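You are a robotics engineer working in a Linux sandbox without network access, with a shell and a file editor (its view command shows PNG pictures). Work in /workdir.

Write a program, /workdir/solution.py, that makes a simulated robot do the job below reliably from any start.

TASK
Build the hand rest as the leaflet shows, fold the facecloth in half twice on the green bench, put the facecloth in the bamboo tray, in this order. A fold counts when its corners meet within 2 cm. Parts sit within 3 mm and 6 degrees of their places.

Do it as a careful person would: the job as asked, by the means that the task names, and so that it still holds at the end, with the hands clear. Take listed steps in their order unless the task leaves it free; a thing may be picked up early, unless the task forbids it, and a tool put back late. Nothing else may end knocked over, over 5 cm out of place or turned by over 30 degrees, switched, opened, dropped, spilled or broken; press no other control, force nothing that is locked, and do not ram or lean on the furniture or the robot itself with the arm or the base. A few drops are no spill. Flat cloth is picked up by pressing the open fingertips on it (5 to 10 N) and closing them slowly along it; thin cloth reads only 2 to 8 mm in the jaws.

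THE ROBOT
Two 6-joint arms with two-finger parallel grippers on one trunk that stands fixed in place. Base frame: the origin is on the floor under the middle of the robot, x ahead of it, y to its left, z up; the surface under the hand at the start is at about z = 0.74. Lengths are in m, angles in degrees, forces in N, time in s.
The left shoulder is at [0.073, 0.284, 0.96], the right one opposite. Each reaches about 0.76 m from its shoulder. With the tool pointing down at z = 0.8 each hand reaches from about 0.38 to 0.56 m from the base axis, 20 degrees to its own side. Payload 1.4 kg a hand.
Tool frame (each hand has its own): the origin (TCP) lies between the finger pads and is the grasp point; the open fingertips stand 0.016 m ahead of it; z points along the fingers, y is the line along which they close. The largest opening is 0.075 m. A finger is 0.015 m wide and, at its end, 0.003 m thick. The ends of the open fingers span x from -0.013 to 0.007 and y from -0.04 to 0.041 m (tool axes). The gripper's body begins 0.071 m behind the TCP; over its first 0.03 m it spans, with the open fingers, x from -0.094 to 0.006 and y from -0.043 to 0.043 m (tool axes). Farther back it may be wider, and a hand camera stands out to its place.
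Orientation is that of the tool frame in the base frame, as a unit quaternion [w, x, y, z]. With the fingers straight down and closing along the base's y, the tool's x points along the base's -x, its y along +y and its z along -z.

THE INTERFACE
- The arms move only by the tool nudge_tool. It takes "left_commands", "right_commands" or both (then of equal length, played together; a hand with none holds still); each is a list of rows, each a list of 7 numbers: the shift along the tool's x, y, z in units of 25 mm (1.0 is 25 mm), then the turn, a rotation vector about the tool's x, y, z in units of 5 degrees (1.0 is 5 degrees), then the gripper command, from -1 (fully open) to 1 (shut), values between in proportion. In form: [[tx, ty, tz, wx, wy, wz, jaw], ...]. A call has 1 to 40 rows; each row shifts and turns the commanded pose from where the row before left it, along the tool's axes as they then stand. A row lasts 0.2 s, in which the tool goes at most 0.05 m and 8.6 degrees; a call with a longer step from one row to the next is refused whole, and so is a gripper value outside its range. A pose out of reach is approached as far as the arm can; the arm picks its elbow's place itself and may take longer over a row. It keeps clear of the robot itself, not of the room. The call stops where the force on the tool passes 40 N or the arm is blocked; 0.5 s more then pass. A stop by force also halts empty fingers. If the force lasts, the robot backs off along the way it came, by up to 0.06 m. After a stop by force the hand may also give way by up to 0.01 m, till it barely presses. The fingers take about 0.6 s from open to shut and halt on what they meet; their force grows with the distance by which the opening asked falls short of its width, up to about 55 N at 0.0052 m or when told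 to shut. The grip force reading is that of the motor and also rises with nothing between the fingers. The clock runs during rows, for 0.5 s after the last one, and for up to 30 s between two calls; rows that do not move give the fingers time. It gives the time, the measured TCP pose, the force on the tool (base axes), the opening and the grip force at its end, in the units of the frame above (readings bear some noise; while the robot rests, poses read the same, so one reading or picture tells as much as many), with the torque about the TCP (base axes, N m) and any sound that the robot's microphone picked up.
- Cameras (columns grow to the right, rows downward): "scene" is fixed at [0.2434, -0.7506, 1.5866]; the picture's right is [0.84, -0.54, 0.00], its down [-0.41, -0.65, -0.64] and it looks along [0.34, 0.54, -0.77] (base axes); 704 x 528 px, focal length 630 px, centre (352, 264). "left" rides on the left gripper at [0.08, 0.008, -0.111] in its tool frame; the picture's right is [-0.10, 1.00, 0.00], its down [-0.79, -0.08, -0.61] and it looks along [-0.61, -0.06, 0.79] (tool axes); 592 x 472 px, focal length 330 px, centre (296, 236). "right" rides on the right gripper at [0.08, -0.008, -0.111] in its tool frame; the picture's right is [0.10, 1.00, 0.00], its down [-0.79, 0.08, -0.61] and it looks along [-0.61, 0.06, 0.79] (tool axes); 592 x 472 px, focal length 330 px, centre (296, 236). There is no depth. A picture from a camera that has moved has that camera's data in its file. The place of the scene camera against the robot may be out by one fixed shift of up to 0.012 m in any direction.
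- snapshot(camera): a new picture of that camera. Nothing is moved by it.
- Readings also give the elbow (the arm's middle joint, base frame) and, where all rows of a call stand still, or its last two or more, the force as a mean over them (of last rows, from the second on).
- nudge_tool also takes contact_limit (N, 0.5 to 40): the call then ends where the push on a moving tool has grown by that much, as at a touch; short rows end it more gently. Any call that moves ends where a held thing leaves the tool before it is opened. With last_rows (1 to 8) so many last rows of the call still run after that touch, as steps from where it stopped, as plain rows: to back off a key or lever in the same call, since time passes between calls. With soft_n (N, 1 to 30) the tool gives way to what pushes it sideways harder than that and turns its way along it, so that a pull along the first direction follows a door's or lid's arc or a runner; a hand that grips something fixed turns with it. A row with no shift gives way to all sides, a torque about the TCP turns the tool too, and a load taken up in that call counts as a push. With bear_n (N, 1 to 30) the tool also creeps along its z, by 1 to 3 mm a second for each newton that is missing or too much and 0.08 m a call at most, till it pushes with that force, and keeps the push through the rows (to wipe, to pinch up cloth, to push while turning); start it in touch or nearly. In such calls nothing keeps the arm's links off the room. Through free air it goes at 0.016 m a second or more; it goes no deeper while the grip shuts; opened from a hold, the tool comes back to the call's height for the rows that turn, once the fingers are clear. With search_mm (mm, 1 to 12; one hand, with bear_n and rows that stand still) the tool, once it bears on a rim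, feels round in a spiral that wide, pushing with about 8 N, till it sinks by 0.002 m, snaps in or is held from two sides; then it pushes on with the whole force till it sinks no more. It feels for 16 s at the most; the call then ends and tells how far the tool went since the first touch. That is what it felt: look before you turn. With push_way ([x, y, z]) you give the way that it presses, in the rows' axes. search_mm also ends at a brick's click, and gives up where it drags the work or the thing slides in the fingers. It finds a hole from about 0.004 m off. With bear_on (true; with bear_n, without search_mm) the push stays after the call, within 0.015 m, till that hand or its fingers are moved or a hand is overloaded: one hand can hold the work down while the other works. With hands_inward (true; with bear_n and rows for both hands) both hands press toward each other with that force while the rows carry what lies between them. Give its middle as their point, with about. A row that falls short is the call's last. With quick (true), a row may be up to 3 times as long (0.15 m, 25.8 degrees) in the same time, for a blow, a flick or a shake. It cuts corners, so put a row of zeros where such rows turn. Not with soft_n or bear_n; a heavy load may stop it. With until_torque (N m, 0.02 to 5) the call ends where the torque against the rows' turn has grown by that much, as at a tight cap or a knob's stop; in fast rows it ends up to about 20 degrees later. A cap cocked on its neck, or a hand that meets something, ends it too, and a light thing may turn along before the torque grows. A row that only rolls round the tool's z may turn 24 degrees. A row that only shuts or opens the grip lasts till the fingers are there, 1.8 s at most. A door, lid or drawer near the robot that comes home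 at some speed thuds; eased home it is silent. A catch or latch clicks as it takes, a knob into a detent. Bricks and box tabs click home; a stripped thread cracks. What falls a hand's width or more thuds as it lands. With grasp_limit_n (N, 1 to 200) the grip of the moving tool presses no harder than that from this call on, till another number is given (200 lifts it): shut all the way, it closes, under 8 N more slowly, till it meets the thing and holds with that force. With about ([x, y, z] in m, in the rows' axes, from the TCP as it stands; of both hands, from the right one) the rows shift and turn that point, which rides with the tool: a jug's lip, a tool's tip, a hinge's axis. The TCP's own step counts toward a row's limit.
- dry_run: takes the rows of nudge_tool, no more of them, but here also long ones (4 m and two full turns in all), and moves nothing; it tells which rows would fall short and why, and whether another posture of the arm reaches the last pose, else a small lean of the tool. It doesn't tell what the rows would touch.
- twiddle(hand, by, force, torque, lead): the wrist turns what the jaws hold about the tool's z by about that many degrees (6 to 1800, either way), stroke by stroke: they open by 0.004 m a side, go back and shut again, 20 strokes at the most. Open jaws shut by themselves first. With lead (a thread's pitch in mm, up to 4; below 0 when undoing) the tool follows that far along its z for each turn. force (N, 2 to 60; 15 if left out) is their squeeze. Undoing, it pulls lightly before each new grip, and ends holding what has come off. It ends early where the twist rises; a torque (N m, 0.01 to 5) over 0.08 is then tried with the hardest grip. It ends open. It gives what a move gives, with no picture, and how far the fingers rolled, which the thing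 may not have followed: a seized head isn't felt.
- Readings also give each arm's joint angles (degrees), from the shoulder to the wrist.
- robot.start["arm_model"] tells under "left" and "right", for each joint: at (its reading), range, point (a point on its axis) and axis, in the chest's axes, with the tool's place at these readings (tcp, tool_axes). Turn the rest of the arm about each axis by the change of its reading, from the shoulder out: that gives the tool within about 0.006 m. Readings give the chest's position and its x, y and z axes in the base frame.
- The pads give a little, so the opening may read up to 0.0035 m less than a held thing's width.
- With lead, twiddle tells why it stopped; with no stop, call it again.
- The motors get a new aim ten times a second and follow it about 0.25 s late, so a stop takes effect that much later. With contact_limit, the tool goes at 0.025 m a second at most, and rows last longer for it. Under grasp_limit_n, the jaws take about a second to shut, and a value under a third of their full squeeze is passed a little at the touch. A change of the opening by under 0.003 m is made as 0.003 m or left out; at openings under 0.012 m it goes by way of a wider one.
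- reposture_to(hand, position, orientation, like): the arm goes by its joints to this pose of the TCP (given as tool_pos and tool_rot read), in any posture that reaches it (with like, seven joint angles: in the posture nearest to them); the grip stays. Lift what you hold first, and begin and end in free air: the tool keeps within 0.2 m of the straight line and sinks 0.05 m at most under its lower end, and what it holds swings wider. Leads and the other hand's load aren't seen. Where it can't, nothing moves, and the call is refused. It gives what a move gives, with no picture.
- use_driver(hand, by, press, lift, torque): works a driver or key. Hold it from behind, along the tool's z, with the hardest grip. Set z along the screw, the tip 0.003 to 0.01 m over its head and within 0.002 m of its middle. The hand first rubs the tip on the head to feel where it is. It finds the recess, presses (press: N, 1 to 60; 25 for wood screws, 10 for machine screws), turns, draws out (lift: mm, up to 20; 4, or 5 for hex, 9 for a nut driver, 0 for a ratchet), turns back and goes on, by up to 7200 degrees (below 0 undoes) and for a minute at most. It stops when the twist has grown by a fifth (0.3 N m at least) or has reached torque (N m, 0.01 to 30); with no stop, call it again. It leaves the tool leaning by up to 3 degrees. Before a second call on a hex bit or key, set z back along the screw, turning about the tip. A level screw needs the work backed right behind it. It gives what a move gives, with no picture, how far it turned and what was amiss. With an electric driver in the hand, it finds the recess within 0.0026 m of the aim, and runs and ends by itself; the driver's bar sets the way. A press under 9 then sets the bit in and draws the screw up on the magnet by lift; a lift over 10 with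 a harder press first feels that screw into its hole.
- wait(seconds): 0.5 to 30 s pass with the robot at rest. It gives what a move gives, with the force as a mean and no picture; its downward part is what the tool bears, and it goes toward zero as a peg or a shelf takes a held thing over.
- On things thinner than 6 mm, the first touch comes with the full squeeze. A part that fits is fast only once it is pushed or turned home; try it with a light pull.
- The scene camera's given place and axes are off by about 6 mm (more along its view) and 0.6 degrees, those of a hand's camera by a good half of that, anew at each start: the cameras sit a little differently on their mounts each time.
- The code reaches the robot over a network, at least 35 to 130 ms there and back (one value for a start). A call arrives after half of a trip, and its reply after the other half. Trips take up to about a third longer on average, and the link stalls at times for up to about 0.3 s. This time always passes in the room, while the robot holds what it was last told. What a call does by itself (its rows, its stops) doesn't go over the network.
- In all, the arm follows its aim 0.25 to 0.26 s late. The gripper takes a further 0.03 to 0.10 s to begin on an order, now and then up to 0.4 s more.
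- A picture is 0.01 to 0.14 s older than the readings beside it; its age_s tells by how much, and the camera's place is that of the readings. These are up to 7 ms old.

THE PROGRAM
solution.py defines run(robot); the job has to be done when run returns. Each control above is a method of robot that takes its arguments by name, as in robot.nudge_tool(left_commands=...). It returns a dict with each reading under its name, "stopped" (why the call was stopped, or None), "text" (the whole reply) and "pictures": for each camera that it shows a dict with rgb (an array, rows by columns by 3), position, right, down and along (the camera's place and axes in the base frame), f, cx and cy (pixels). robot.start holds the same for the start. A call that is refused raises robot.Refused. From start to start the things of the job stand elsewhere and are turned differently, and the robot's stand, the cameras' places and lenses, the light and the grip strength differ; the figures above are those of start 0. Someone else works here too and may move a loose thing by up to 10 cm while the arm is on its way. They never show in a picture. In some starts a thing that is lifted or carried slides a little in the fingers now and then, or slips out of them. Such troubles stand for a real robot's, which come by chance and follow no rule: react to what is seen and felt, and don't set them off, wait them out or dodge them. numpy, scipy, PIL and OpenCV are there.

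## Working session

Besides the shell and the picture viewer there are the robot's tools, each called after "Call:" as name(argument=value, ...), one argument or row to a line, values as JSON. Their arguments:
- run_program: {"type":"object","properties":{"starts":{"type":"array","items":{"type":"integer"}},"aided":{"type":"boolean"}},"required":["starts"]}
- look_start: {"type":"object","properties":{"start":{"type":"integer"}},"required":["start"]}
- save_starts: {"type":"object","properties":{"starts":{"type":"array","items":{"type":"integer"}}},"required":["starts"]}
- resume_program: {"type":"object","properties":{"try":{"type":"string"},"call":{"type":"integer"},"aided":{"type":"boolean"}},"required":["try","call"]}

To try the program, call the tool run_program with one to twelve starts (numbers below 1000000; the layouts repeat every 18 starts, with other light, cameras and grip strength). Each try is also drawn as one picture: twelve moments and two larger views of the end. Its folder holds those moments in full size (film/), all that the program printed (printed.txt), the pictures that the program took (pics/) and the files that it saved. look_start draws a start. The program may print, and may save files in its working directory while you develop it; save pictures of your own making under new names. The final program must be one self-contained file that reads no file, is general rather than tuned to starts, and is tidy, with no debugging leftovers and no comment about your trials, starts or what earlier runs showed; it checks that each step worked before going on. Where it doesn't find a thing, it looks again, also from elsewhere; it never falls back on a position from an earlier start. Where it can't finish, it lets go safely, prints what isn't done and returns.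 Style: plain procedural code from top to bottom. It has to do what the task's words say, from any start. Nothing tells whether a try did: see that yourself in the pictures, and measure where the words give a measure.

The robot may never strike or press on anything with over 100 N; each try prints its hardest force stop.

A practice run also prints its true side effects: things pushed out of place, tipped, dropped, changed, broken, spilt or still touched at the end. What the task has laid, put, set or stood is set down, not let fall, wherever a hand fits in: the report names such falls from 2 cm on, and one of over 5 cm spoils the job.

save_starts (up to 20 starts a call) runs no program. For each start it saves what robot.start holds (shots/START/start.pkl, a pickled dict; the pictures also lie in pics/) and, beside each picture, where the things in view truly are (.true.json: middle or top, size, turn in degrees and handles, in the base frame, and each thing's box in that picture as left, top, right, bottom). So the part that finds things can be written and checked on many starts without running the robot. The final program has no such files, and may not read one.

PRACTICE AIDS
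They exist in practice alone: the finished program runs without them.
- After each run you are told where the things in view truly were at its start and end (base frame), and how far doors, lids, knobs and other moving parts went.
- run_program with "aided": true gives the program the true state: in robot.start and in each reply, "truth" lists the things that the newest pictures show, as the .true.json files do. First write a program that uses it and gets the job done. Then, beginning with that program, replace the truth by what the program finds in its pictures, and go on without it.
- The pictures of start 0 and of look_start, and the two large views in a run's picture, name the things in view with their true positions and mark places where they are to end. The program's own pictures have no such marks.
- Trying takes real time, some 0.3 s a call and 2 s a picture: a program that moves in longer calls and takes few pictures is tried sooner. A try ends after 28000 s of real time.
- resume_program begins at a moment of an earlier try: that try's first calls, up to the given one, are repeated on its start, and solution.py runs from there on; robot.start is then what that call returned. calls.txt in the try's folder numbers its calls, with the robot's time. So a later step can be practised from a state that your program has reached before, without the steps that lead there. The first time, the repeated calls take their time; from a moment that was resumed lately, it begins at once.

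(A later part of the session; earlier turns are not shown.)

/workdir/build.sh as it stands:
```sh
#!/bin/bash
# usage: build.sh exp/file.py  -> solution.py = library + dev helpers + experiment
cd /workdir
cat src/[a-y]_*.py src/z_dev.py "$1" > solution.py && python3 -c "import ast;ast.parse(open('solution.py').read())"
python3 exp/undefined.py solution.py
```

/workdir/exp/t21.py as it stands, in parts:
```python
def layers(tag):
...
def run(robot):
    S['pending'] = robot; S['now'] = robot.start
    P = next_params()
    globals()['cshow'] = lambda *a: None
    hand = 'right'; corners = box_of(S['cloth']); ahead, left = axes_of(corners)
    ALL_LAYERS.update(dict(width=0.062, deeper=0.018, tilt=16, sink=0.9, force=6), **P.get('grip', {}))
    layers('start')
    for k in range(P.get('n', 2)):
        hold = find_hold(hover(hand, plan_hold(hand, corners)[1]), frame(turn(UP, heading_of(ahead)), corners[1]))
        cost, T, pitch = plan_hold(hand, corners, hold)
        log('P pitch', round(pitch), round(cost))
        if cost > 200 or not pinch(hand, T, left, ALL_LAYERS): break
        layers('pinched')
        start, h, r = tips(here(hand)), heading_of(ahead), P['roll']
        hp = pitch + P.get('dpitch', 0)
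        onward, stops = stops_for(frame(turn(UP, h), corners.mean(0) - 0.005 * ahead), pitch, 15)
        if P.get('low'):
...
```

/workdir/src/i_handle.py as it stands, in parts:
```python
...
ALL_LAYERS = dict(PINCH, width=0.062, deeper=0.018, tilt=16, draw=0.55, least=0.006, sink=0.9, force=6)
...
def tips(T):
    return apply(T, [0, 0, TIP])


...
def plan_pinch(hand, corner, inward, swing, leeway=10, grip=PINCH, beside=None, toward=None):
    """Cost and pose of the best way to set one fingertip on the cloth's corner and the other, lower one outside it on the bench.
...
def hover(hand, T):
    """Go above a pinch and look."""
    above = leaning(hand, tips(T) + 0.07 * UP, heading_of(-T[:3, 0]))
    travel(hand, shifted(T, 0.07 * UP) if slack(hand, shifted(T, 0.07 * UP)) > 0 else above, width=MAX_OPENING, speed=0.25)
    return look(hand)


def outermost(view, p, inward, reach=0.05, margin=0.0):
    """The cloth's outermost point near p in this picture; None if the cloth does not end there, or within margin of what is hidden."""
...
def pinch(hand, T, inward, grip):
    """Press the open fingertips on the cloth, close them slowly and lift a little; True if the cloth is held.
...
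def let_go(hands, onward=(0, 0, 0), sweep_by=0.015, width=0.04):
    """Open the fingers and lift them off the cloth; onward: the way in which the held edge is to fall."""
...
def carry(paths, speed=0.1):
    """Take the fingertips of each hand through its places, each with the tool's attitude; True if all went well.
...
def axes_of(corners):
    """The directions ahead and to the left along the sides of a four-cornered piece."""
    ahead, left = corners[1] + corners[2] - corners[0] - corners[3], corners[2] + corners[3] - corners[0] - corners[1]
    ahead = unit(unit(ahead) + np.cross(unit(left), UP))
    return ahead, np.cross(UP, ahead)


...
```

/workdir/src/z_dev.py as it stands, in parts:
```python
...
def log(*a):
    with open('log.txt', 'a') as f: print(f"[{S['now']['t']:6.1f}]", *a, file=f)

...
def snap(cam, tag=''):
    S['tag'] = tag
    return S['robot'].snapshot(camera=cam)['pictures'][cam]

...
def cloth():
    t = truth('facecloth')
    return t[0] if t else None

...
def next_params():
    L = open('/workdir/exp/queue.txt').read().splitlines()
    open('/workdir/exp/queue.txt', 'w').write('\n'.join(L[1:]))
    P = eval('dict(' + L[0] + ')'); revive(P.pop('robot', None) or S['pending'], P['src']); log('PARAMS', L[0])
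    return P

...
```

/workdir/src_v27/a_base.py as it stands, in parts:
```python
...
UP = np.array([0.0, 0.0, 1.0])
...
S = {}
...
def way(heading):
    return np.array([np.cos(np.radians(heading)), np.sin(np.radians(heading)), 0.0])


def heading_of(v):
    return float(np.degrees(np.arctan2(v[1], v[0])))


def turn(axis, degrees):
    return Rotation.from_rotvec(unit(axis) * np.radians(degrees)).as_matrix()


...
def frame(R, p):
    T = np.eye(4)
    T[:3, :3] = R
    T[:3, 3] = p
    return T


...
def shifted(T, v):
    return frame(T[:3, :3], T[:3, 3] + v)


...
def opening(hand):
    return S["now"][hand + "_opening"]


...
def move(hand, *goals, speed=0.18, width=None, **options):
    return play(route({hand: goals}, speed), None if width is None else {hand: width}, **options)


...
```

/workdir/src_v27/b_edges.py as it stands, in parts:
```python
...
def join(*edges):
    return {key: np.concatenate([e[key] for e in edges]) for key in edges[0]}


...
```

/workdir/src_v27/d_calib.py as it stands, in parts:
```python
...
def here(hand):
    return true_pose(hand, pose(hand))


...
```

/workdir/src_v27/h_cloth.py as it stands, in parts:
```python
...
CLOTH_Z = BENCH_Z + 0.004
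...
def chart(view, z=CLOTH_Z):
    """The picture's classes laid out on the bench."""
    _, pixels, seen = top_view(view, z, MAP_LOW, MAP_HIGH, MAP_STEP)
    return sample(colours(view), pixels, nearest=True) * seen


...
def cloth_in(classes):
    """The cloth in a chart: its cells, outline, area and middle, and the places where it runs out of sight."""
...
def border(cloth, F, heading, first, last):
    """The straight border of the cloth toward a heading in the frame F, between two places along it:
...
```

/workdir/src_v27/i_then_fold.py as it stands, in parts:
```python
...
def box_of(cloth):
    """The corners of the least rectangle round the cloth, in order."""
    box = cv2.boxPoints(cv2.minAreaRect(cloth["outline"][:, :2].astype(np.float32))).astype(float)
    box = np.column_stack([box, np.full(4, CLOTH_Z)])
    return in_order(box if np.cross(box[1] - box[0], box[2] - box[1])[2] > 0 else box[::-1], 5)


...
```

```bash
cd /workdir && cat src/i_then_fold.py
```

```text
# ---------------------------------------------------------------- folding

# The first fold has its frame (x ahead, y left) at the near right corner of the strip that it makes. Its path: how far to the left
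# and how high the held edge goes. ENDS: where the fingertips end, from the corners that they meet. The upper layer is laid
# a centimetre ahead of the lower one, which the longer way round the second crease then uses up.
LAY = ((0.005, 0.28), (0.055, 0.255), (0.098, 0.225), (0.155, 0.165), (0.2, 0.105), (0.16, 0.09))
ROLLS = dict(left=-20, right=30)
ENDS = dict(left=np.array([0.004, 0.012, 0.015]), right=np.array([0.025, 0.013, 0.015]))
# The second fold: the hands' height while they roll the crease on, the crease's radius, and how far from the far edge it is to stop.
# HIDDEN: how far to the right the strip's edge lies where the hand's camera loses it.
ROLLING, CREASE, HALF, HIDDEN = 0.066, 0.014, 0.157, 0.05


def box_of(cloth):
    """The corners of the least rectangle round the cloth, in order."""
    box = cv2.boxPoints(cv2.minAreaRect(cloth["outline"][:, :2].astype(np.float32))).astype(float)
    box = np.column_stack([box, np.full(4, CLOTH_Z)])
    return in_order(box if np.cross(box[1] - box[0], box[2] - box[1])[2] > 0 else box[::-1], 5)


def stops_of(F, out, z, width=SIDE - 2 * INSET):
    """Each hand's place and attitude in the first fold, with the held edge this far to the left and this high."""
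    return {hand: (apply(F, [(SIDE + side * width) / 2, out, z]), heading_of(F[:3, 0]), 0, ROLLS[hand]) for hand, (side, _) in SIDES.items()}


def plan_drag(F):
    """Cost and length of the best pull toward the robot for a strip that lies at F, so that its far end is within easy reach."""
    yaw, best = heading_of(F[:3, 0]), (np.inf, 0.0)
    for drag in np.arange(0, 0.151, 0.015):
        far = F @ frame(np.eye(3), [SIDE - drag, 0, 0])
        cost = 3200 * drag ** 2 + bother("right", apply(far, [-0.015, INSET, 0.02]), yaw + 90, 30)
        if cost < best[0]:
            cost += bother("right", apply(far, [0.02, INSET, 0.04]), yaw + 90, 30) + bother("right", far[:3, 3], yaw + 45, 0, 17)
            best = min(best, (cost + bother("left", apply(far, [-0.015, SIDE / 2 - INSET, 0.02]), yaw - 90, 35), drag))
    return best


def strip_cost(F):
    """How awkward it is to make the first fold at F, and then the second."""
    yaw = heading_of(F[:3, 0])
    cost = crowding(apply(F, [(a, b, 0) for a in np.linspace(0, SIDE, 5) for b in (0, 0.2)])) + 0.05 * (yaw - 5) ** 2
    for out, z in ((-0.015, 0.305), (0.195, 0.105), (0.0, 0.01)):
        stops = stops_of(F, out, z)
        cost += sum(bother(hand, *stop) for hand, stop in stops.items())
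        cost += 4000 * max(0, 0.015 - apart({hand: leaning(hand, *stop) for hand, stop in stops.items()}))
    cost += 2 * bother("left", apply(F, [-0.005, 0.13, -0.005]), yaw - 90, 35, 12) + 2 * bother("right", apply(F, [0, 0.01, -0.005]), yaw + 90, 30, -12)
    return cost + plan_drag(F)[0]


def strip_place():
    """The best frame for the first fold, found in steps of a centimetre and five degrees."""
    known = {}

    def place(x, y, yaw):
        return frame(turn(UP, 5 * yaw), [0.01 * x, 0.01 * y, CLOTH_Z])

    def cost(step):
        if step not in known:
            known[step] = strip_cost(place(*step)) + 25 * max(0, 30 - step[0])
        return known[step]
    best = min([(x, y, 1) for x in (30, 33) for y in (-2, 4, 10, 16)], key=cost)
    for _ in range(20):
        best = min([best] + [tuple(best + sign * np.array(d)) for sign in (1, -1) for d in ((1, 0, 0), (0, 1, 0), (0, 0, 1), (1, 1, 0), (0, 1, -1))], key=cost)
    log('strip', np.array(best), round(cost(best)), np.round(plan_drag(place(*best)), 3))  #dev
    return place(*best)


def hang(F, offs):
    """Lift the held edge till the cloth hangs free and swing it to where the first fold begins; gives the hands' distance, or None."""
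    starts = {hand: tips(here(hand)) - offs[hand] for hand in HANDS}
    line, width = heading_of(starts["left"] - starts["right"]), np.linalg.norm((starts["left"] - starts["right"])[:2])
    ends, paths = stops_of(F, -0.018, 0.305, width), {hand: [] for hand in HANDS}
    for s, t in ((0.02, 0), (0.1, 0), (0.25, 0), (0.6, 0), (0.9, 0), (1, 0.2), (1, 0.4), (1, 0.6), (1, 0.8), (1, 1)):
        p = starts["right"] + (ends["right"][0] - starts["right"]) * [t, t, s]
        across = way(line + t * wrap(heading_of(F[:3, 0]) - line))
        for hand, (_, heading, pitch, roll) in ends.items():
            paths[hand].append((p + offs[hand] + width * across * (hand == "left"), facing(hand) + t * wrap(heading - facing(hand)), pitch, t * roll))
    return width if carry(paths, 0.12) else None


def come_down(ends):
    """Bring the fingertips of both hands to these places, as nearly as the cloth between them allows."""
    line = unit(ends["left"] - ends["right"])
    for _ in range(2):
        lacks = {hand: end - tips(here(hand)) for hand, end in ends.items()}
        pull = max((lacks["left"] - lacks["right"]) @ line / 2, 0) * line
        glide({hand: [shifted(S["aim"][hand], lack - SIDES[hand][0] * pull)] for hand, lack in lacks.items()}, 0.04)
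    log('  miss', [(mm(ends[hand] - tips(here(hand))).tolist(), opening(hand)) for hand in ends])  #dev
    cshow('over'); snap('right', 'landing')  #dev


def land_first(F, offs):
    """Bring the held corners down on the lower ones, which each hand looks at while it can see its own; False if the near one is not seen.
    A corner that is not seen is taken to lie as far ahead of its usual place as the other."""
    ahead, left, stops = F[:3, 0], F[:3, 1], stops_of(F, 0, 0)
    usual = {hand: apply(F, [(SIDE - 0.008) * (hand == "left"), 0.01, 0]) + offs[hand] for hand in HANDS}
    marks, sighted, inward = dict(usual), {}, dict(left=unit(2.2 * left - ahead), right=unit(left + ahead))
    for hands, reach, back, z in ((["left"], 0.1, 0.083, 0.06), (HANDS, 0.075, 0.03, 0.04), (["right"], 0.05, 0.009, 0.016), (["right"], 0.025, 0, 0)):
        seen = {hand: outermost(look(hand), marks[hand], inward[hand], reach, 0.004) for hand in hands}
        log('  marks', {hand[0]: (None if p is None else mm(F[:3, :3].T @ (p - usual[hand]))[:2].round().tolist(), opening(hand)) for hand, p in seen.items()})  #dev
        sighted.update({hand: p for hand, p in seen.items() if p is not None})
        moved = next(((p - usual[hand]) @ ahead for hand, p in sighted.items()), 0)
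        marks = {hand: sighted.get(hand, usual[hand] + moved * ahead) for hand in HANDS}
        ends = {hand: mark + F[:3, :3] @ ENDS[hand] for hand, mark in marks.items()}
        ends["right"] += 0.5 * np.clip((marks["right"] - usual["right"]) @ left, 0, 0.04) * left
        if back and not carry({hand: [(end + back * left + z * UP, *stops[hand][1:])] for hand, end in ends.items()}, 0.07):
            return False
    if "right" in sighted:
        come_down(ends)
    return "right" in sighted


def first_fold(cloth):
    """Hang the spread cloth by its near corners, swing it a quarter round, lay half of it out to the left and bring the rest back
    over it, so that a strip lies lengthwise ahead; gives where it then lies."""
    corners, F = in_order(four_corners(cloth)), strip_place()
    options = dict(toward=axes_of(corners)[1])
    offs = seize_pair(corners, (45, 45, 35), plan_pair(corners)[1], left=options, right=options)
    if not offs:
        return cloth["middle"]
    cshow('pinched')  #dev
    for _ in range(3):
        width = hang(F, offs)
        cshow('hang')  #dev
        rows = [stops_of(F, out, z, width or 0) for out, z in LAY]
        if not (width and carry({hand: [(stops[hand][0] + offs[hand], *stops[hand][1:]) for stops in rows] for hand in HANDS}, 0.09)):
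            break
        cshow('laid')  #dev
        if land_first(F, offs):
            let_go(HANDS, -F[:3, 1])
            return apply(F, [SIDE / 2, SIDE / 4, 0])
        if not all(map(holds_cloth, HANDS)):
            break
    set_down(HANDS)
    return apply(F, [SIDE / 2, SIDE / 4, 0])


def under(hand, heading):
    """A frame on the cloth beneath a hand's fingertips."""
    return frame(turn(UP, heading), tips(here(hand)) * [1, 1, 0] + CLOTH_Z * UP)


def see_crease(F):
    """How far the strip's far edge lies ahead of F and of the crease behind it, and its right edge; each None if it is not seen."""
    view = look("right")
    snap('left', 'crease')  #dev
    cloth, eye = cloth_in(chart(view)), apply(inverse(F), view["T"][:3, 3])
    far, rear = (cloth and border(cloth, F, *side) for side in ((0, -0.01, 0.06), (180, -0.08, 0.01)))
    side = cloth and border(cloth, F, -90, 0.03 - rear[0] if rear else -0.06, far[0] - 0.015 if far else 0.015)
    if not (far and rear):
        log('  nocrease', far, rear, side)  #dev
        return far and far[0], None, side
    slant = np.arctan2(eye[0] + rear[0], eye[2])
    length = far[0] + rear[0] - CREASE * (np.tan(slant) + 1 / np.cos(slant) - np.pi / 2)
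    log('  crease z %d far %d/%d rear %d/%d D %d' % (1000 * (tips(here('right'))[2] - CLOTH_Z), 1000 * far[0], far[1], 1000 * rear[0], rear[1], 1000 * length), side and 'side %d/%d' % (1000 * side[0], side[1]), opening('left'), opening('right'))  #dev
    return far[0], length, side


def land_second(heading, across, inset, attitudes):
    """Roll the crease on till it halves the strip, then lay the held end on the far one; False if the crease is not seen or the hold is lost.
    across: the way from the right hand to the left one; inset: how far from the right edge the right hand holds."""
    def step(F, ahead, left, z):
        ends = dict(right=apply(F, [ahead, left, z]), left=apply(F, across + [ahead, left, z]))
        lags = {hand: tips(S["aim"][hand]) - tips(pose(hand)) for hand in HANDS}
        return carry({hand: [(end + lags[hand], *attitudes[hand])] for hand, end in ends.items()}, 0.06) and ends

    def aside(side, at):
        return inset - 0.005 - (side[0] - at * np.tan(np.radians(side[1])) if side else HIDDEN)
    for gain in (1.5, 2, 2, 2, 2):
        F = under("right", heading)
        far, length, side = see_crease(F)
        if length is None:
            if not step(F, 0.01, 0, ROLLING - 0.01):
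                return False
            continue
        lacking = max(min(length - HALF, (far - 0.064) / gain), 0)
        if lacking < 0.003:
            break
        if not step(F, gain * lacking, aside(side, gain * lacking), ROLLING):
            return False
    if length is None:
        return False
    left = aside(side, far)
    if not step(F, 2 * lacking + 0.018, left, 0.036):
        return False
    cshow('low')  #dev
    end, F = apply(F, [far, left, 0]), under("right", heading)
    side, end = see_crease(F)[2], apply(inverse(F), end)
    ends = step(F, end[0] - 0.032, np.clip(aside(side, end[0]), end[1] - 0.008, end[1] + 0.008) if side else end[1], 0.02)
    if ends:
        come_down(ends)
    return bool(ends)


def second_fold(cloth):
    """Pinch both layers at the strip's two near corners, draw it nearer and take them over onto the far ones; gives where it then lies."""
    corners = box_of(cloth)
    ahead, left = axes_of(corners)
    drag = plan_drag(frame(turn(UP, heading_of(ahead)), corners[0]))[1]
    beside = leaning("left", corners[3] + 0.01 * ahead - 0.03 * left, heading_of(-left), 35)
    offs = seize_pair(corners, (45, 45, 45), beside, right=dict(toward=left, leeway=0, grip=BOTH_LAYERS),
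                      left=dict(toward=-left, leeway=0, grip=dict(BOTH_LAYERS, least=0.001)))
    if not offs:
        return cloth["middle"]
    cshow('pinched')  #dev
    starts = {hand: under(hand, 0)[:3, 3] for hand in HANDS}
    held = cloth_in(chart(look("right")))
    edge = held and border(held, under("right", heading_of(ahead)), -90, 0.035, 0.12)
    inset = np.clip(edge[0] - 0.05 * np.tan(np.radians(edge[1])), 0.005, 0.04) if edge else INSET
    attitudes = {hand: (heading_of(-side * left), np.degrees(np.arcsin(-side * here(hand)[:3, 2] @ left))) for hand, (side, _) in SIDES.items()}
    far = corners[1] + offs["right"] * [1, 1, 0] - max(drag - 0.03, 0) * ahead
    length = (far - starts["right"]) @ ahead
    lift = [(0, 0.04 + 0.3 * drag), (0, 0.055 + drag)] if drag else [(0.01, 0.025), (0.05, 0.06)]
    arc = lift + [(max(length - 0.19, 0), 0.075 + 0.35 * drag), (length - 0.15, 0.1), (length - 0.125, 0.095), (length - 0.105, ROLLING + 0.004)]
    across = np.array([(offs["left"] - offs["right"]) @ ahead, (starts["left"] - starts["right"]) @ left + 0.005, 0])
    log('  drag', drag, round(length, 3), mm(across), [round(a[1]) for a in attitudes.values()], 'inset', mm([inset]), edge)  #dev
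    laid = carry({hand: [(starts[hand] + s * ahead + z * UP, *attitudes[hand]) for s, z in arc] for hand in HANDS}, 0.08)
    cshow('laid')  #dev
    if laid and land_second(heading_of(ahead), across, inset, attitudes):
        let_go(HANDS, ahead)
    else:
        set_down(HANDS)
    return far - SIDE / 4 * (ahead - left)
```

```bash
cd /workdir && python3 - <<'E'
s=open('exp/t21.py').read()
s=s.replace("    layers('start')\n","    layers('start')\n    move('left', shifted(S['aim']['left'], [0.0, 0.15, -0.05]), speed=0.25)\n")
open('exp/t26.py','w').write(s)
E
./build.sh exp/t26.py | tail -1 | cut -c1-200
cat > exp/queue.txt <<'E'
src='042_start176', roll=15, n=1, grip=dict(tilt=11, force=13)
src='042_start176', roll=15, n=1, grip=dict(tilt=8, force=16)
E
```

```text
(no output)
```

Call:
resume_program(
  try="042_start176",
  call=184,
  aided=true,
)

```text
start 176: the program ran to its end; ended at 352 s after 30 calls; force stops 0; side effects: none; picture: runs/058_start176/film.png
truly, at the start (base frame, m): walnut bridge middle [0.494, -0.233, 0.756], turned 174.0 degrees; brass leg middle [0.559, -0.098, 0.782], turned -7.0 degrees; brass leg middle [0.47, -0.088, 0.782], turned -7.0 degrees; wrist cushion middle [0.559, -0.163, 0.759], turned 171.0 degrees; wrist cushion middle [0.446, -0.15, 0.759], turned 175.0 degrees; facecloth middle [0.527, 0.176, 0.755], its own corners [[0.461, 0.195, 0.743], [0.442, 0.087, 0.752], [0.649, 0.195, 0.743], [0.52, 0.343, 0.745]], 48% lying open; green bench top [0.627, -0.003, 0.74], turned -90.0 degrees; bamboo tray top [0.5, -0.177, 0.747], turned 173.0 degrees; bamboo tray middle [0.497, -0.208, 0.751], turned 173.0 degrees
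truly, at the end (base frame, m): walnut bridge middle [0.494, -0.233, 0.756], turned 174.0 degrees; brass leg middle [0.559, -0.098, 0.782], turned -7.0 degrees; brass leg middle [0.47, -0.088, 0.782], turned -7.0 degrees; wrist cushion middle [0.559, -0.163, 0.759], turned 171.0 degrees; wrist cushion middle [0.446, -0.15, 0.759], turned 175.0 degrees; facecloth middle [0.488, 0.052, 0.753], its own corners [[0.566, -0.004, 0.769], [0.583, 0.014, 0.758], [0.576, 0.02, 0.75], [0.526, 0.015, 0.743]], 28% lying open; green bench top [0.627, -0.003, 0.74], turned -90.0 degrees; bamboo tray top [0.5, -0.177, 0.747], turned 173.0 degrees; bamboo tray middle [0.497, -0.208, 0.751], turned 173.0 degrees; hand rest leaflet middle [0.812, -0.156, 0.873], turned -104.0 degrees
```

```bash
cd /workdir && grep -hE "\] (L |P |PARAMS)|cut short|stage|touched|shut" runs/058_start176/log.txt
```

```text
[ 312.1] PARAMS src='042_start176', roll=15, n=1, grip=dict(tilt=11, force=13)
[ 312.1] L start    (  0   0   3) ( 14   4   9) ( 13   0  14) ( -5  -1  20) sides 18 [567.  -4.] o75.1
[ 319.5] P pitch 20 21
[ 325.3]   touched right [1.5 0.3 2.8] 2.1
[ 329.4]    stage 55 [ 0.6 -0.3 -0.3] [2.5, 0.8, 11.5] 0.0548 13.0
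[ 330.3]    stage 48 [ 0.6 -0.7 -1.4] [-1.2, -3.7, 12.3] 0.0481 13.3
[ 331.3]    stage 41 [ 0.2  0.1 -1.4] [-2.1, -2.6, 12.7] 0.0403 13.4
[ 332.3]    stage 34 [ 0.2  0.5 -1.6] [-1.9, -2.8, 12.2] 0.034 13.4
[ 333.8]   cut short: stopped in row 2 (right hand): the held thing left the tool; the commanded pose is now the
[ 333.8]    stage 27 [ 8.6  5.5 11.2] [-0.2, 0.3, 1.1] 0.0266 15.5
[ 334.7]    stage 20 [4.9 0.7 7.8] [3.1, 1.7, 0.7] 0.02 15.8
[ 335.7]    stage 13 [ 2.2 -1.4  7.5] [2.4, 0.9, 1.9] 0.0137 15.6
[ 336.6]   shut right [-1.5 21.1  8.9] [-3.1, -1.1, 1.9] 0.0081
[ 338.0] L pinched  (  0   0   8) ( 20   5  23) ( 27  12  32) (  7   9  49) sides 20 [554.  12.] o8.1
[ 341.9] L hang     (  0   0 181) ( 24   5 190) ( 32  14 205) ( 13   8 222) sides 24 [425. 119.] o8.1
[ 347.0] L laid     (  0   0   4) ( 41   5  18) ( 48  10  31) ( 29   4  49) sides 41 [530.  18.] o7.8
[ 351.9] L tried    (  0   0   3) ( 50   5  10) ( 57  -1  18) ( 40 -19  29) sides 50 [526.  15.] o40.3
```

```bash
cd /workdir && for r in 043 044 045 046 047 048 049 050; do grep -hE "\] (L |PARAMS)" runs/${r}_start176/log.txt 2>/dev/null | cut -c10-130 | head -8; done; ls exp/t*.py; grep -l -i crease exp/t*.py
```

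```text
PARAMS src='042_start176', roll=-55
L start    (  0   0   3) ( 14   4   9) ( 13   0  14) ( -5  -1  20) sides 18 [567.  -4.] o75.1
L pinched  (  0   0  20) ( 16   2  20) ( 16   2  26) ( -1   6  28) sides 17 [567.  22.] o7.8
L hang     (  0   0 105) ( 18   3 105) ( 19   3 111) (  1   9 110) sides 18 [507.  73.] o7.8
L laid     (  0   0  17) ( 17   6  17) ( 19   6  23) (  3  11  31) sides 18 [564.   4.] o7.8
L tried    (  0   0   3) (  9   7   7) ( 14   8  13) ( -6 -10  19) sides 26 [581.  -1.] o40.0
L pinched  (  0   0  13) ( 12   7  10) ( 15  14  20) ( -6   4  27) sides 23 [585.  15.] o11.1
L hang     (  0   0 102) ( 13   0 100) ( 15   7 102) ( -7   8 108) sides 22 [514.  63.] o10.7
PARAMS src='042_start176', roll=0, low=1
L start    (  0   0   3) ( 14   4   9) ( 13   0  14) ( -5  -1  20) sides 18 [567.  -4.] o75.1
L pinched  (  0   0  10) ( 23   8  28) ( 30  20  41) ( 11   8  58) sides 24 [560.  19.] o8.1
L raised   (  0   0  48) ( 24   7  71) ( 30  20  85) ( 10   6 100) sides 25 [586.   7.] o8.1
L laid     (  0   0   5) ( 24   2  30) ( 31  14  44) ( 10   2  60) sides 24 [610. -23.] o8.1
L tried    (  0   0   3) ( 11   6   9) ( 14   1  14) ( -5 -17  20) sides 26 [631. -43.] o40.0
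PARAMS src='042_start176', F=10
L start    (  0   0   3) ( 14   4   9) ( 13   0  14) ( -5  -1  20) sides 18 [567.  -4.] o75.1
L pinched  (  0   0   3) ( 12  13   9) ( 10   8  15) ( -6  11  21) sides 17 [567.   7.] o13.3
L hang     (  0   0  71) ( 12  -5 100) ( 13 -19 115) ( -4 -19 121) sides 19 [518.  49.] o12.9
L laid     (  0   0   3) ( 11  12   8) ( 13  11  14) ( -3  13  21) sides 16 [560.   7.] o12.9
L tried    (  0   0   3) ( 12  13   8) ( 15  12  14) ( -2  11  20) sides 17 [562. -17.] o70.3
PARAMS src='042_start176', F=10, n=3
L start    (  0   0   3) ( 14   4   9) ( 13   0  14) ( -5  -1  20) sides 18 [567.  -4.] o75.1
PARAMS src='042_start176', F=10, yaw=-45, n=3
L start    (  0   0   3) ( 14   4   9) ( 13   0  14) ( -5  -1  20) sides 18 [567.  -4.] o75.1
L pinched  (  0   0   3) ( 13   5  10) ( 12   1  15) (-20  -8  23) sides 33 [573.  -5.] o7.0
L hang     (  0   0   5) ( 14  -9  19) ( 52 -21  98) ( 45 -18 137) sides 48 [442.  10.] o7.0
L laid     (  0   0   3) ( 13 -12   7) ( 62 -16   3) (132  -2   3) sides 132 [444.  12.] o7.0
L tried    (  0   0   3) ( 11 -12   7) ( 66 -22   3) (156  11   3) sides 156 [431.   6.] o75.1
PARAMS src='042_start176', F=10, n=3
L start    (  0   0   3) ( 14   4   9) ( 13   0  14) ( -5  -1  20) sides 18 [567.  -4.] o75.1
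L pinched  (  0   0   3) ( 11  12   9) (  9   7  14) ( -9   9  20) sides 18 [566.   8.] o13.7
L hang     (  0   0  78) ( 11  -8 110) ( 10 -17 119) ( -7 -16 124) sides 17 [522.  43.] o13.3
L laid     (  0   0   3) ( 14  13  10) ( 14  11  16) ( -4  11  21) sides 19 [559.   8.] o13.3
L tried    (  0   0   3) ( 13  14   8) ( 15  10  14) ( -2  10  20) sides 19 [561. -18.] o74.7
L pinched  (  0   0   3) (  7  18   9) (  6  12  12) (-16  12  16) sides 22 [566.   6.] o15.2
L hang     (  0   0  80) ( 10   1 114) ( 10  -4 117) ( -9  -2 123) sides 19 [512.  26.] o15.2
PARAMS src='042_start176', F=10, R=8
L start    (  0   0   3) ( 14   4   9) ( 13   0  14) ( -5  -1  20) sides 18 [567.  -4.] o75.1
L pinched  (  0   0   3) ( 10  11   9) (  8   6  14) (-10   9  20) sides 18 [566.   5.] o13.3
L hang     (  0   0  77) ( 10  -7 106) (  9 -19 119) ( -7 -16 126) sides 17 [517.  36.] o13.3
L tried    (  0   0   3) ( 13  18   8) ( 13  14  14) ( -3  14  20) sides 22 [571. -20.] o75.1
PARAMS src='042_start176', F=18, R=8
L start    (  0   0   3) ( 14   4   9) ( 13   0  14) ( -5  -1  20) sides 18 [567.  -4.] o75.1
L pinched  (  0   0   3) ( 10   9  10) (  8   4  16) (-12   4  19) sides 20 [569.  11.] o14.4
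L hang     (  0   0  80) (  9   4 102) ( 10  -2 110) ( -9  -7 116) sides 19 [524.  43.] o14.4
L tried    (  0   0   3) ( 10  16   9) (  9   9  14) ( -9   8  20) sides 18 [577. -14.] o75.1
exp/t1.py
exp/t10.py
exp/t11.py
exp/t12.py
exp/t13.py
exp/t14.py
exp/t15.py
exp/t16.py
exp/t17.py
exp/t18.py
exp/t19.py
exp/t2.py
exp/t20.py
exp/t21.py
exp/t22.py
exp/t23.py
exp/t24.py
exp/t25.py
exp/t26.py
exp/t3.py
exp/t4.py
exp/t5.py
exp/t6.py
exp/t7.py
exp/t8.py
exp/t9.py
```

```bash
cd /workdir && ls -d src_v*; for d in src_v*; do f=$(ls $d/j_* 2>/dev/null | head -1); [ -n "$f" ] && echo "$d $(grep -hE '^# The packet|"""(Pinch|Lift|Cost and pose)' $f | cut -c1-150 | tr '\n' '|')"; done | uniq -f1 | cut -c1-420; ls runs | sed 's/_start.*//' | uniq -c | awk '{printf "%s:%s ", $2, $1}'
```

```text
src_v15
src_v17
src_v18
src_v19
src_v20
src_v21
src_v22
src_v23
src_v24
src_v25
src_v26
src_v27
src_v18     """Pinch all four layers at the corner where the cloth's own corners meet; gives the way inward from it, or None."""|    """Lift the folded cloth by its four corners, take it over and lay it out in the well."""|
src_v19     """Pinch all four layers where the cloth's corners meet, lift it, take it over and lay it out in the well."""|
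src_v21     """Pinch all four layers where the cloth's corners meet, lift it, take it over and lay it out in the well;|
src_v27 # The packet is held at its open side, this far from its corners. Its path: how far before the end and how high the hold is.|    """Pinch the packet's open side and lift it a little; True if no layer stays behind."""|    """Lift the packet, take it over and lay it out in the well; gives where it then lies."""|
002:1 003:4 004:1 005:2 006:6 007:3 008:12 009:12 010:1 011:12 012:6 013:6 014:1 015:8 016:6 017:6 018:5 019:5 020:1 021:1 022:1 023:1 024:1 025:1 026:12 027:1 028:1 029:1 030:1 031:12 032:12 033:1 034:12 035:12 036:12 037:12 038:12 039:12 040:12 041:12 042:12 043:1 044:1 045:1 046:1 047:1 048:1 049:1 050:1 051:1 052:1 053:1 054:1 055:1 056:1 057:1 058:1 
```

```bash
cd /workdir && cat exp/t24.py; cat exp/m8.py | head -40
```

```text
def layers(tag):
    snap('scene', tag); c = cloth()
    if not c: return log('L', tag, 'unseen')
    E = np.array(c['own_corners']) * 1000
    if 'order' not in S:
        order = np.argsort(E[:, 2])
        S['order'] = order if abs(order[0] - order[2]) == 2 else order[[0, 1, 3, 2]]
    s = np.linalg.norm((E - np.roll(E, 1, 0))[:, :2], axis=1).max(); E = E[S['order']]
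    log('L %-8s' % tag, ' '.join('(%3d %3d %3d)' % tuple(e) for e in E - [*E[0, :2], 740]), 'sides %d' % s, E[0, :2].round(), 'o%.1f' % (1000 * opening('right')))
    return s

def gather(hand, T, force):
    unloaded = touch(hand, T)
    log('  touched', hand, mm(tips(here(hand)) - tips(T)), round(push(hand), 1))
    light = S["aim"][hand]
    move(hand, pressing(hand, -max(force - push(hand), 1.5) * UP), speed=0.04)
    pressed = S["aim"][hand]
    for width in np.linspace(MAX_OPENING, 0, 5)[1:]:
        if S["aim"][hand] is not pressed:
            move(hand, pressed, speed=0.05)
        play({hand: [shifted(pressed, 0.0005 * UP), pressed]}, {hand: [width + 0.009, width]})
        log('   stage', round(1000 * width), mm(tips(here(hand)) - tips(T)), S['now'][hand + '_contact_force'], opening(hand))
    move(hand, light, shifted(light, 0.01 * UP), speed=0.05)

def spread_out(hand, T, force):
    touch(hand, T)
    log('  touched', hand, mm(tips(here(hand)) - tips(T)), round(push(hand), 1))
    light = S["aim"][hand]
    move(hand, pressing(hand, -max(force - push(hand), 1.5) * UP), speed=0.04)
    pressed = S["aim"][hand]
    for width in np.linspace(0.015, MAX_OPENING, 4)[1:]:
        if S["aim"][hand] is not pressed:
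            move(hand, pressed, speed=0.05)
        play({hand: [shifted(pressed, 0.0005 * UP), pressed]}, {hand: [width - 0.01, width]})
        log('   stage', round(1000 * width), mm(tips(here(hand)) - tips(T)), S['now'][hand + '_contact_force'], opening(hand))
    move(hand, light, shifted(light, 0.01 * UP), speed=0.05)

def run(robot):
    S['pending'] = robot; S['now'] = robot.start
    P = next_params()
    globals()['cshow'] = lambda *a: None
    hand = 'right'; corners = box_of(S['cloth']); ahead, left = axes_of(corners)
    layers('start'); move('left', shifted(S['aim']['left'], [0.0, 0.12, -0.05]), speed=0.25)
    h = heading_of(ahead) + P.get('yaw', 0)
    p = corners.mean(0) * [1, 1, 0] + P.get('a', 0) * ahead + P.get('b', 0) * left + (BENCH_Z + 0.016) * UP
    pitch = next(q for q in range(0, 50, 5) if slack(hand, down_pose(p, h, q) @ frame(np.eye(3), -TIP * UP)) > 8 or q == 45)
    T = down_pose(p, h, pitch) @ frame(np.eye(3), -TIP * UP)
    travel(hand, shifted(T, 0.04 * UP), width=MAX_OPENING, speed=0.25)
    gather(hand, T, P['F'])
    layers('pinched')
    q = p - 0.05 * ahead + 0.02 * left
    over = P.get('dx', 0) * ahead + P.get('dy', 0) * left
    carry({hand: [(q + 0.12 * UP + over, h, pitch)]}, 0.08)
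    layers('hang')
    carry({hand: [(q + 0.07 * UP + over, h, pitch), (q + 0.0 * UP, h, pitch)]}, 0.06)
    layers('laid')
    light = S['aim'][hand]
    move(hand, pressing(hand, -max(P.get('R', 6) - push(hand), 1.5) * UP), speed=0.04)
    log('P press', push(hand), mm(tips(here(hand)) - q))
    move(hand, S['aim'][hand], speed=0.04, width=0.04)
    move(hand, S['aim'][hand], speed=0.04, width=MAX_OPENING)
    log('P press', push(hand), mm(tips(here(hand)) - q))
    move(hand, light, speed=0.05)
    rise(hand, 0.1)
    layers('tried'); log('P open', cloth()['lies_open'], cloth()['top_z'])
# one line per step of the cloth work
import re,glob,sys
for d in sorted(sum([glob.glob(f'/workdir/runs/{r}_start*') for r in sys.argv[1].split(',')],[])):
    if len(sys.argv)>2 and d.split('start')[-1] not in sys.argv[2].split(','): continue
    out=[]; act=''
    for l in open(d+'/log.txt'):
        m=re.match(r'\[ *([\d.]+)\] +(\S+) ?(.*)',l)
        if not m: continue
        t,k,rest=float(m[1]),m[2],m[3]
        if k=='pull': act='p'
        elif k=='shove': act+='s'
        elif k=='REOPEN': act+='R'+rest
        elif k=='SHAKE': act+='K'
        elif k=='turn': act=act if act[-1:] in ('H',')') and act else act+'H'
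        elif k=='strip': act='F1'
        elif k=='drag': act='F2'
        elif k=='PEEL': w=rest.split(); act+='(%s%.1f)'%('' if w[3]=='True' else '!',1000*float(w[4]))
        elif k in('hanging','turned'): act+='>%.1f)'%(1000*float(rest))
        elif k=='cut': act+='*'
        elif k=='FAILED': out.append('X '+rest[:14])
        elif k=='TRUTH' and rest.split()[0] in('state','folded','undone','stowed','end'):
            o=rest.split()[2]; s=sorted(eval(re.search(r'sides (\[.*?\])',rest)[1]))
            if act or not out: out.append('%s%s%s'%(act+':' if act else '','%d'%(100*float(o)) if o!='None' else '?','[%d,%d]'%((s[0],s[1]) if act.startswith('F1') else (s[2],s[3])) if act[:1]=='F' else '')+('@%d'%t if act[:1] in'FKT' or 'R' in act else ''))
            act=''
    print(d.split('start')[-1],' '.join(out))
```

```bash
cd /workdir && cat > exp/t27.py <<'E'

def layers(tag):
    snap('scene', tag); c = cloth()
    if not c: return log('L', tag, 'unseen')
    E = np.array(c['own_corners']) * 1000
    if 'order' not in S:
        order = np.argsort(E[:, 2])
        S['order'] = order if abs(order[0] - order[2]) == 2 else order[[0, 1, 3, 2]]
    s = np.linalg.norm((E - np.roll(E, 1, 0))[:, :2], axis=1).max(); E = E[S['order']]
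    log('L %-8s' % tag, ' '.join('(%3d %3d %3d)' % tuple(e) for e in E - [*E[0, :2], 740]), 'sides %d' % s, E[0, :2].round(), 'o%.1f' % (1000 * opening('right')))
    return s

def run(robot):
    S['pending'] = robot; S['now'] = robot.start
    P = next_params()
    globals()['cshow'] = lambda *a: None
    hand = 'right'; corners = box_of(S['cloth']); ahead, left = axes_of(corners); mid = corners.mean(0)
    G = dict(ALL_LAYERS, **P.get('grip', {}))
    layers('start')
    move('left', shifted(S['aim']['left'], [0.0, 0.15, -0.05]), speed=0.25)
    inward = way(heading_of(ahead) + P['inward']); toward = way(heading_of(ahead) + P['toward']); half = P.get('half', 0.08)
    for k in range(P.get('n', 1)):
        hold = mid - half * inward + P.get('along', 0) * toward
        view = hover(hand, plan_pinch(hand, hold, inward, 0, 0, G, toward=toward)[1])
        seen = cloth_in(chart(view, CLOTH_Z + P.get('z', 0.006)))
        if half > 0.09:
            hold = outermost(view, hold, inward)
        else:
            side = border(seen, frame(turn(UP, heading_of(inward) - 90), hold), -90, -0.03, 0.03)
            hold = hold - side[0] * inward
        cost, T = plan_pinch(hand, hold, inward, 0, 0, G, toward=toward)
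        pitch = np.degrees(np.arcsin(T[:3, 2] @ toward)); h = heading_of(toward); r = G['tilt'] * np.sign(np.cross(toward, inward)[2])
        log('P pitch', round(pitch), round(cost), hold, r)
        if cost > 200 or not pinch(hand, T, inward, G): break
        layers('pinched'); snap(hand, 'pinched')
        start = tips(here(hand)); s0 = half / 0.08
        carry({hand: [(start + s0 * (s * inward + z * UP), h, pitch, r) for s, z in ((0.005, 0.03), (0.04, 0.09), (0.1, 0.16))]}, 0.1)
        layers('hang'); snap(hand, 'hang')
        r2 = P.get('roll', r)
        carry({hand: [(start + s0 * (s * inward + z * UP), h, pitch, r2) for s, z in P.get('path', ((0.115, 0.125), (0.09, 0.085), (0.05, 0.045), (0.02, 0.02), (0, 0.004)))]}, 0.07)
        layers('laid'); snap(hand, 'held')
        let_go([hand], -inward, 0.0)
        move(hand, shifted(S['aim'][hand], 0.03 * UP))
        if layers('tried') > 32: break
E
./build.sh exp/t27.py | tail -1 | cut -c1-200
cat > exp/queue.txt <<'E'
src='042_start176', inward=0, toward=90
E
```

```text
(no output)
```

Call:
resume_program(
  try="042_start176",
  call=184,
  aided=true,
)

```text
start 176: the program ran to its end; ended at 350 s after 30 calls; force stops 0; side effects: none; picture: runs/059_start176/film.png
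truly, at the start (base frame, m): walnut bridge middle [0.494, -0.233, 0.756], turned 174.0 degrees; brass leg middle [0.559, -0.098, 0.782], turned -7.0 degrees; brass leg middle [0.47, -0.088, 0.782], turned -7.0 degrees; wrist cushion middle [0.559, -0.163, 0.759], turned 171.0 degrees; wrist cushion middle [0.446, -0.15, 0.759], turned 175.0 degrees; facecloth middle [0.527, 0.176, 0.755], its own corners [[0.461, 0.195, 0.743], [0.442, 0.087, 0.752], [0.649, 0.195, 0.743], [0.52, 0.343, 0.745]], 48% lying open; green bench top [0.627, -0.003, 0.74], turned -90.0 degrees; bamboo tray top [0.5, -0.177, 0.747], turned 173.0 degrees; bamboo tray middle [0.497, -0.208, 0.751], turned 173.0 degrees
truly, at the end (base frame, m): walnut bridge middle [0.494, -0.233, 0.756], turned 174.0 degrees; brass leg middle [0.559, -0.098, 0.782], turned -7.0 degrees; brass leg middle [0.47, -0.088, 0.782], turned -7.0 degrees; wrist cushion middle [0.559, -0.163, 0.759], turned 171.0 degrees; wrist cushion middle [0.446, -0.15, 0.759], turned 175.0 degrees; facecloth middle [0.506, 0.072, 0.757], its own corners [[0.545, -0.007, 0.743], [0.572, 0.002, 0.751], [0.556, 0.008, 0.747], [0.547, 0.012, 0.743]], 26% lying open; green bench top [0.627, -0.003, 0.74], turned -90.0 degrees; bamboo tray top [0.5, -0.177, 0.747], turned 173.0 degrees; bamboo tray middle [0.497, -0.208, 0.751], turned 173.0 degrees; hand rest leaflet middle [0.812, -0.156, 0.873], turned -104.0 degrees
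```

```bash
cd /workdir && grep -hE "\] (L |P |PARAMS)|cut short|stage|touched|shut" runs/059_start176/log.txt; cat exp/s10.py
```

```text
[ 312.1] PARAMS src='042_start176', inward=0, toward=90
[ 312.1] L start    (  0   0   3) ( 14   4   9) ( 13   0  14) ( -5  -1  20) sides 18 [567.  -4.] o75.1
[ 319.8] P pitch 5 6 [0.4088 0.0662 0.744 ] -16.0
[ 325.6]   touched right [-0.9 -0.2 -0.5] 3.6
[ 328.1]    stage 55 [-1.1 -1.4 -2. ] [0.0, 2.7, 4.9] 0.0555 15.7
[ 329.0]    stage 48 [-2.8 -1.3 -4.9] [-4.0, -0.5, 4.5] 0.0481 15.4
[ 330.0]    stage 41 [ 1.   0.4 -6.8] [-4.0, -3.4, 5.0] 0.04 15.8
[ 331.3]    stage 34 [ 5.7  1.4 -6.6] [-2.4, 0.3, 4.9] 0.0333 16.9
[ 333.2]   cut short: stopped in row 2 (right hand): the held thing left the tool; the commanded pose is now the
[ 333.2]    stage 27 [6.5 2.8 0.1] [-0.4, 0.7, -0.1] 0.0266 18.4
[ 334.2]    stage 20 [ 3.2  3.1 -2.9] [-0.3, 1.7, 3.3] 0.0196 18.9
[ 335.7]    stage 13 [ 0.1  2.3 -1.7] [0.0, 1.9, 1.3] 0.0133 19.3
[ 336.7]   shut right [24.2  5.2  9.9] [-1.5, 0.0, 1.7] 0.0085
[ 338.1] L pinched  (  0   0   3) ( 14   3   9) ( 12  -2  14) ( -8  -2  20) sides 20 [565.  -4.] o8.1
[ 341.4] L hang     (  0   0  28) (  8   0  35) ( 21  -3  39) ( 14 -21  79) sides 25 [557.  23.] o8.1
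[ 345.6] L laid     (  0   0   3) (  9  -4   8) ( 25  -9  11) ( -9 -19  15) sides 35 [551.  13.] o8.1
[ 350.4] L tried    (  0   0   3) (  9  -4   7) ( 25 -10  11) ( -2 -19   3) sides 28 [547.  12.] o39.6
exec(open('/workdir/dev.py').read())
ims=[];lab=[]
for d in sys.argv[2:]:
  for f in sorted(glob.glob('/workdir/runs/'+d+'*/snap_*'))[:int(sys.argv[1])]:
        r=load(f); im=r['pic']['rgb']; p=r['pic']
        if r['cam']=='scene':
            c=[q for q in r['truth'] if q['name']=='facecloth']
            if not c: continue
            P=np.array(c[0]['own_corners']).mean(0)*0.6+0.4*np.array(c[0]['centre'])-np.array(p['position'])
            cx,cy=p['cx']+p['f']*(P@p['right'])/(P@p['along']),p['cy']+p['f']*(P@p['down'])/(P@p['along']); R=55
            M=np.array([[180/R,0,180-cx*180/R],[0,180/R,180-cy*180/R]]); im=cv2.warpAffine(im,M,(360,360),flags=cv2.INTER_CUBIC)
        else: im=cv2.resize(im[::-1,::-1][60:400,126:466],(360,360))
        im=(255*(im/255.)**0.7).astype(np.uint8)
        ims.append(im); lab.append(d+' '+os.path.basename(f)[9:-4])
sheet(ims,'pics/a.png',4,1.0,lab)
```

```bash
cd /workdir && rm -f pics/a.png && python3 exp/s10.py 12 059
```

```text
(no output)
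```

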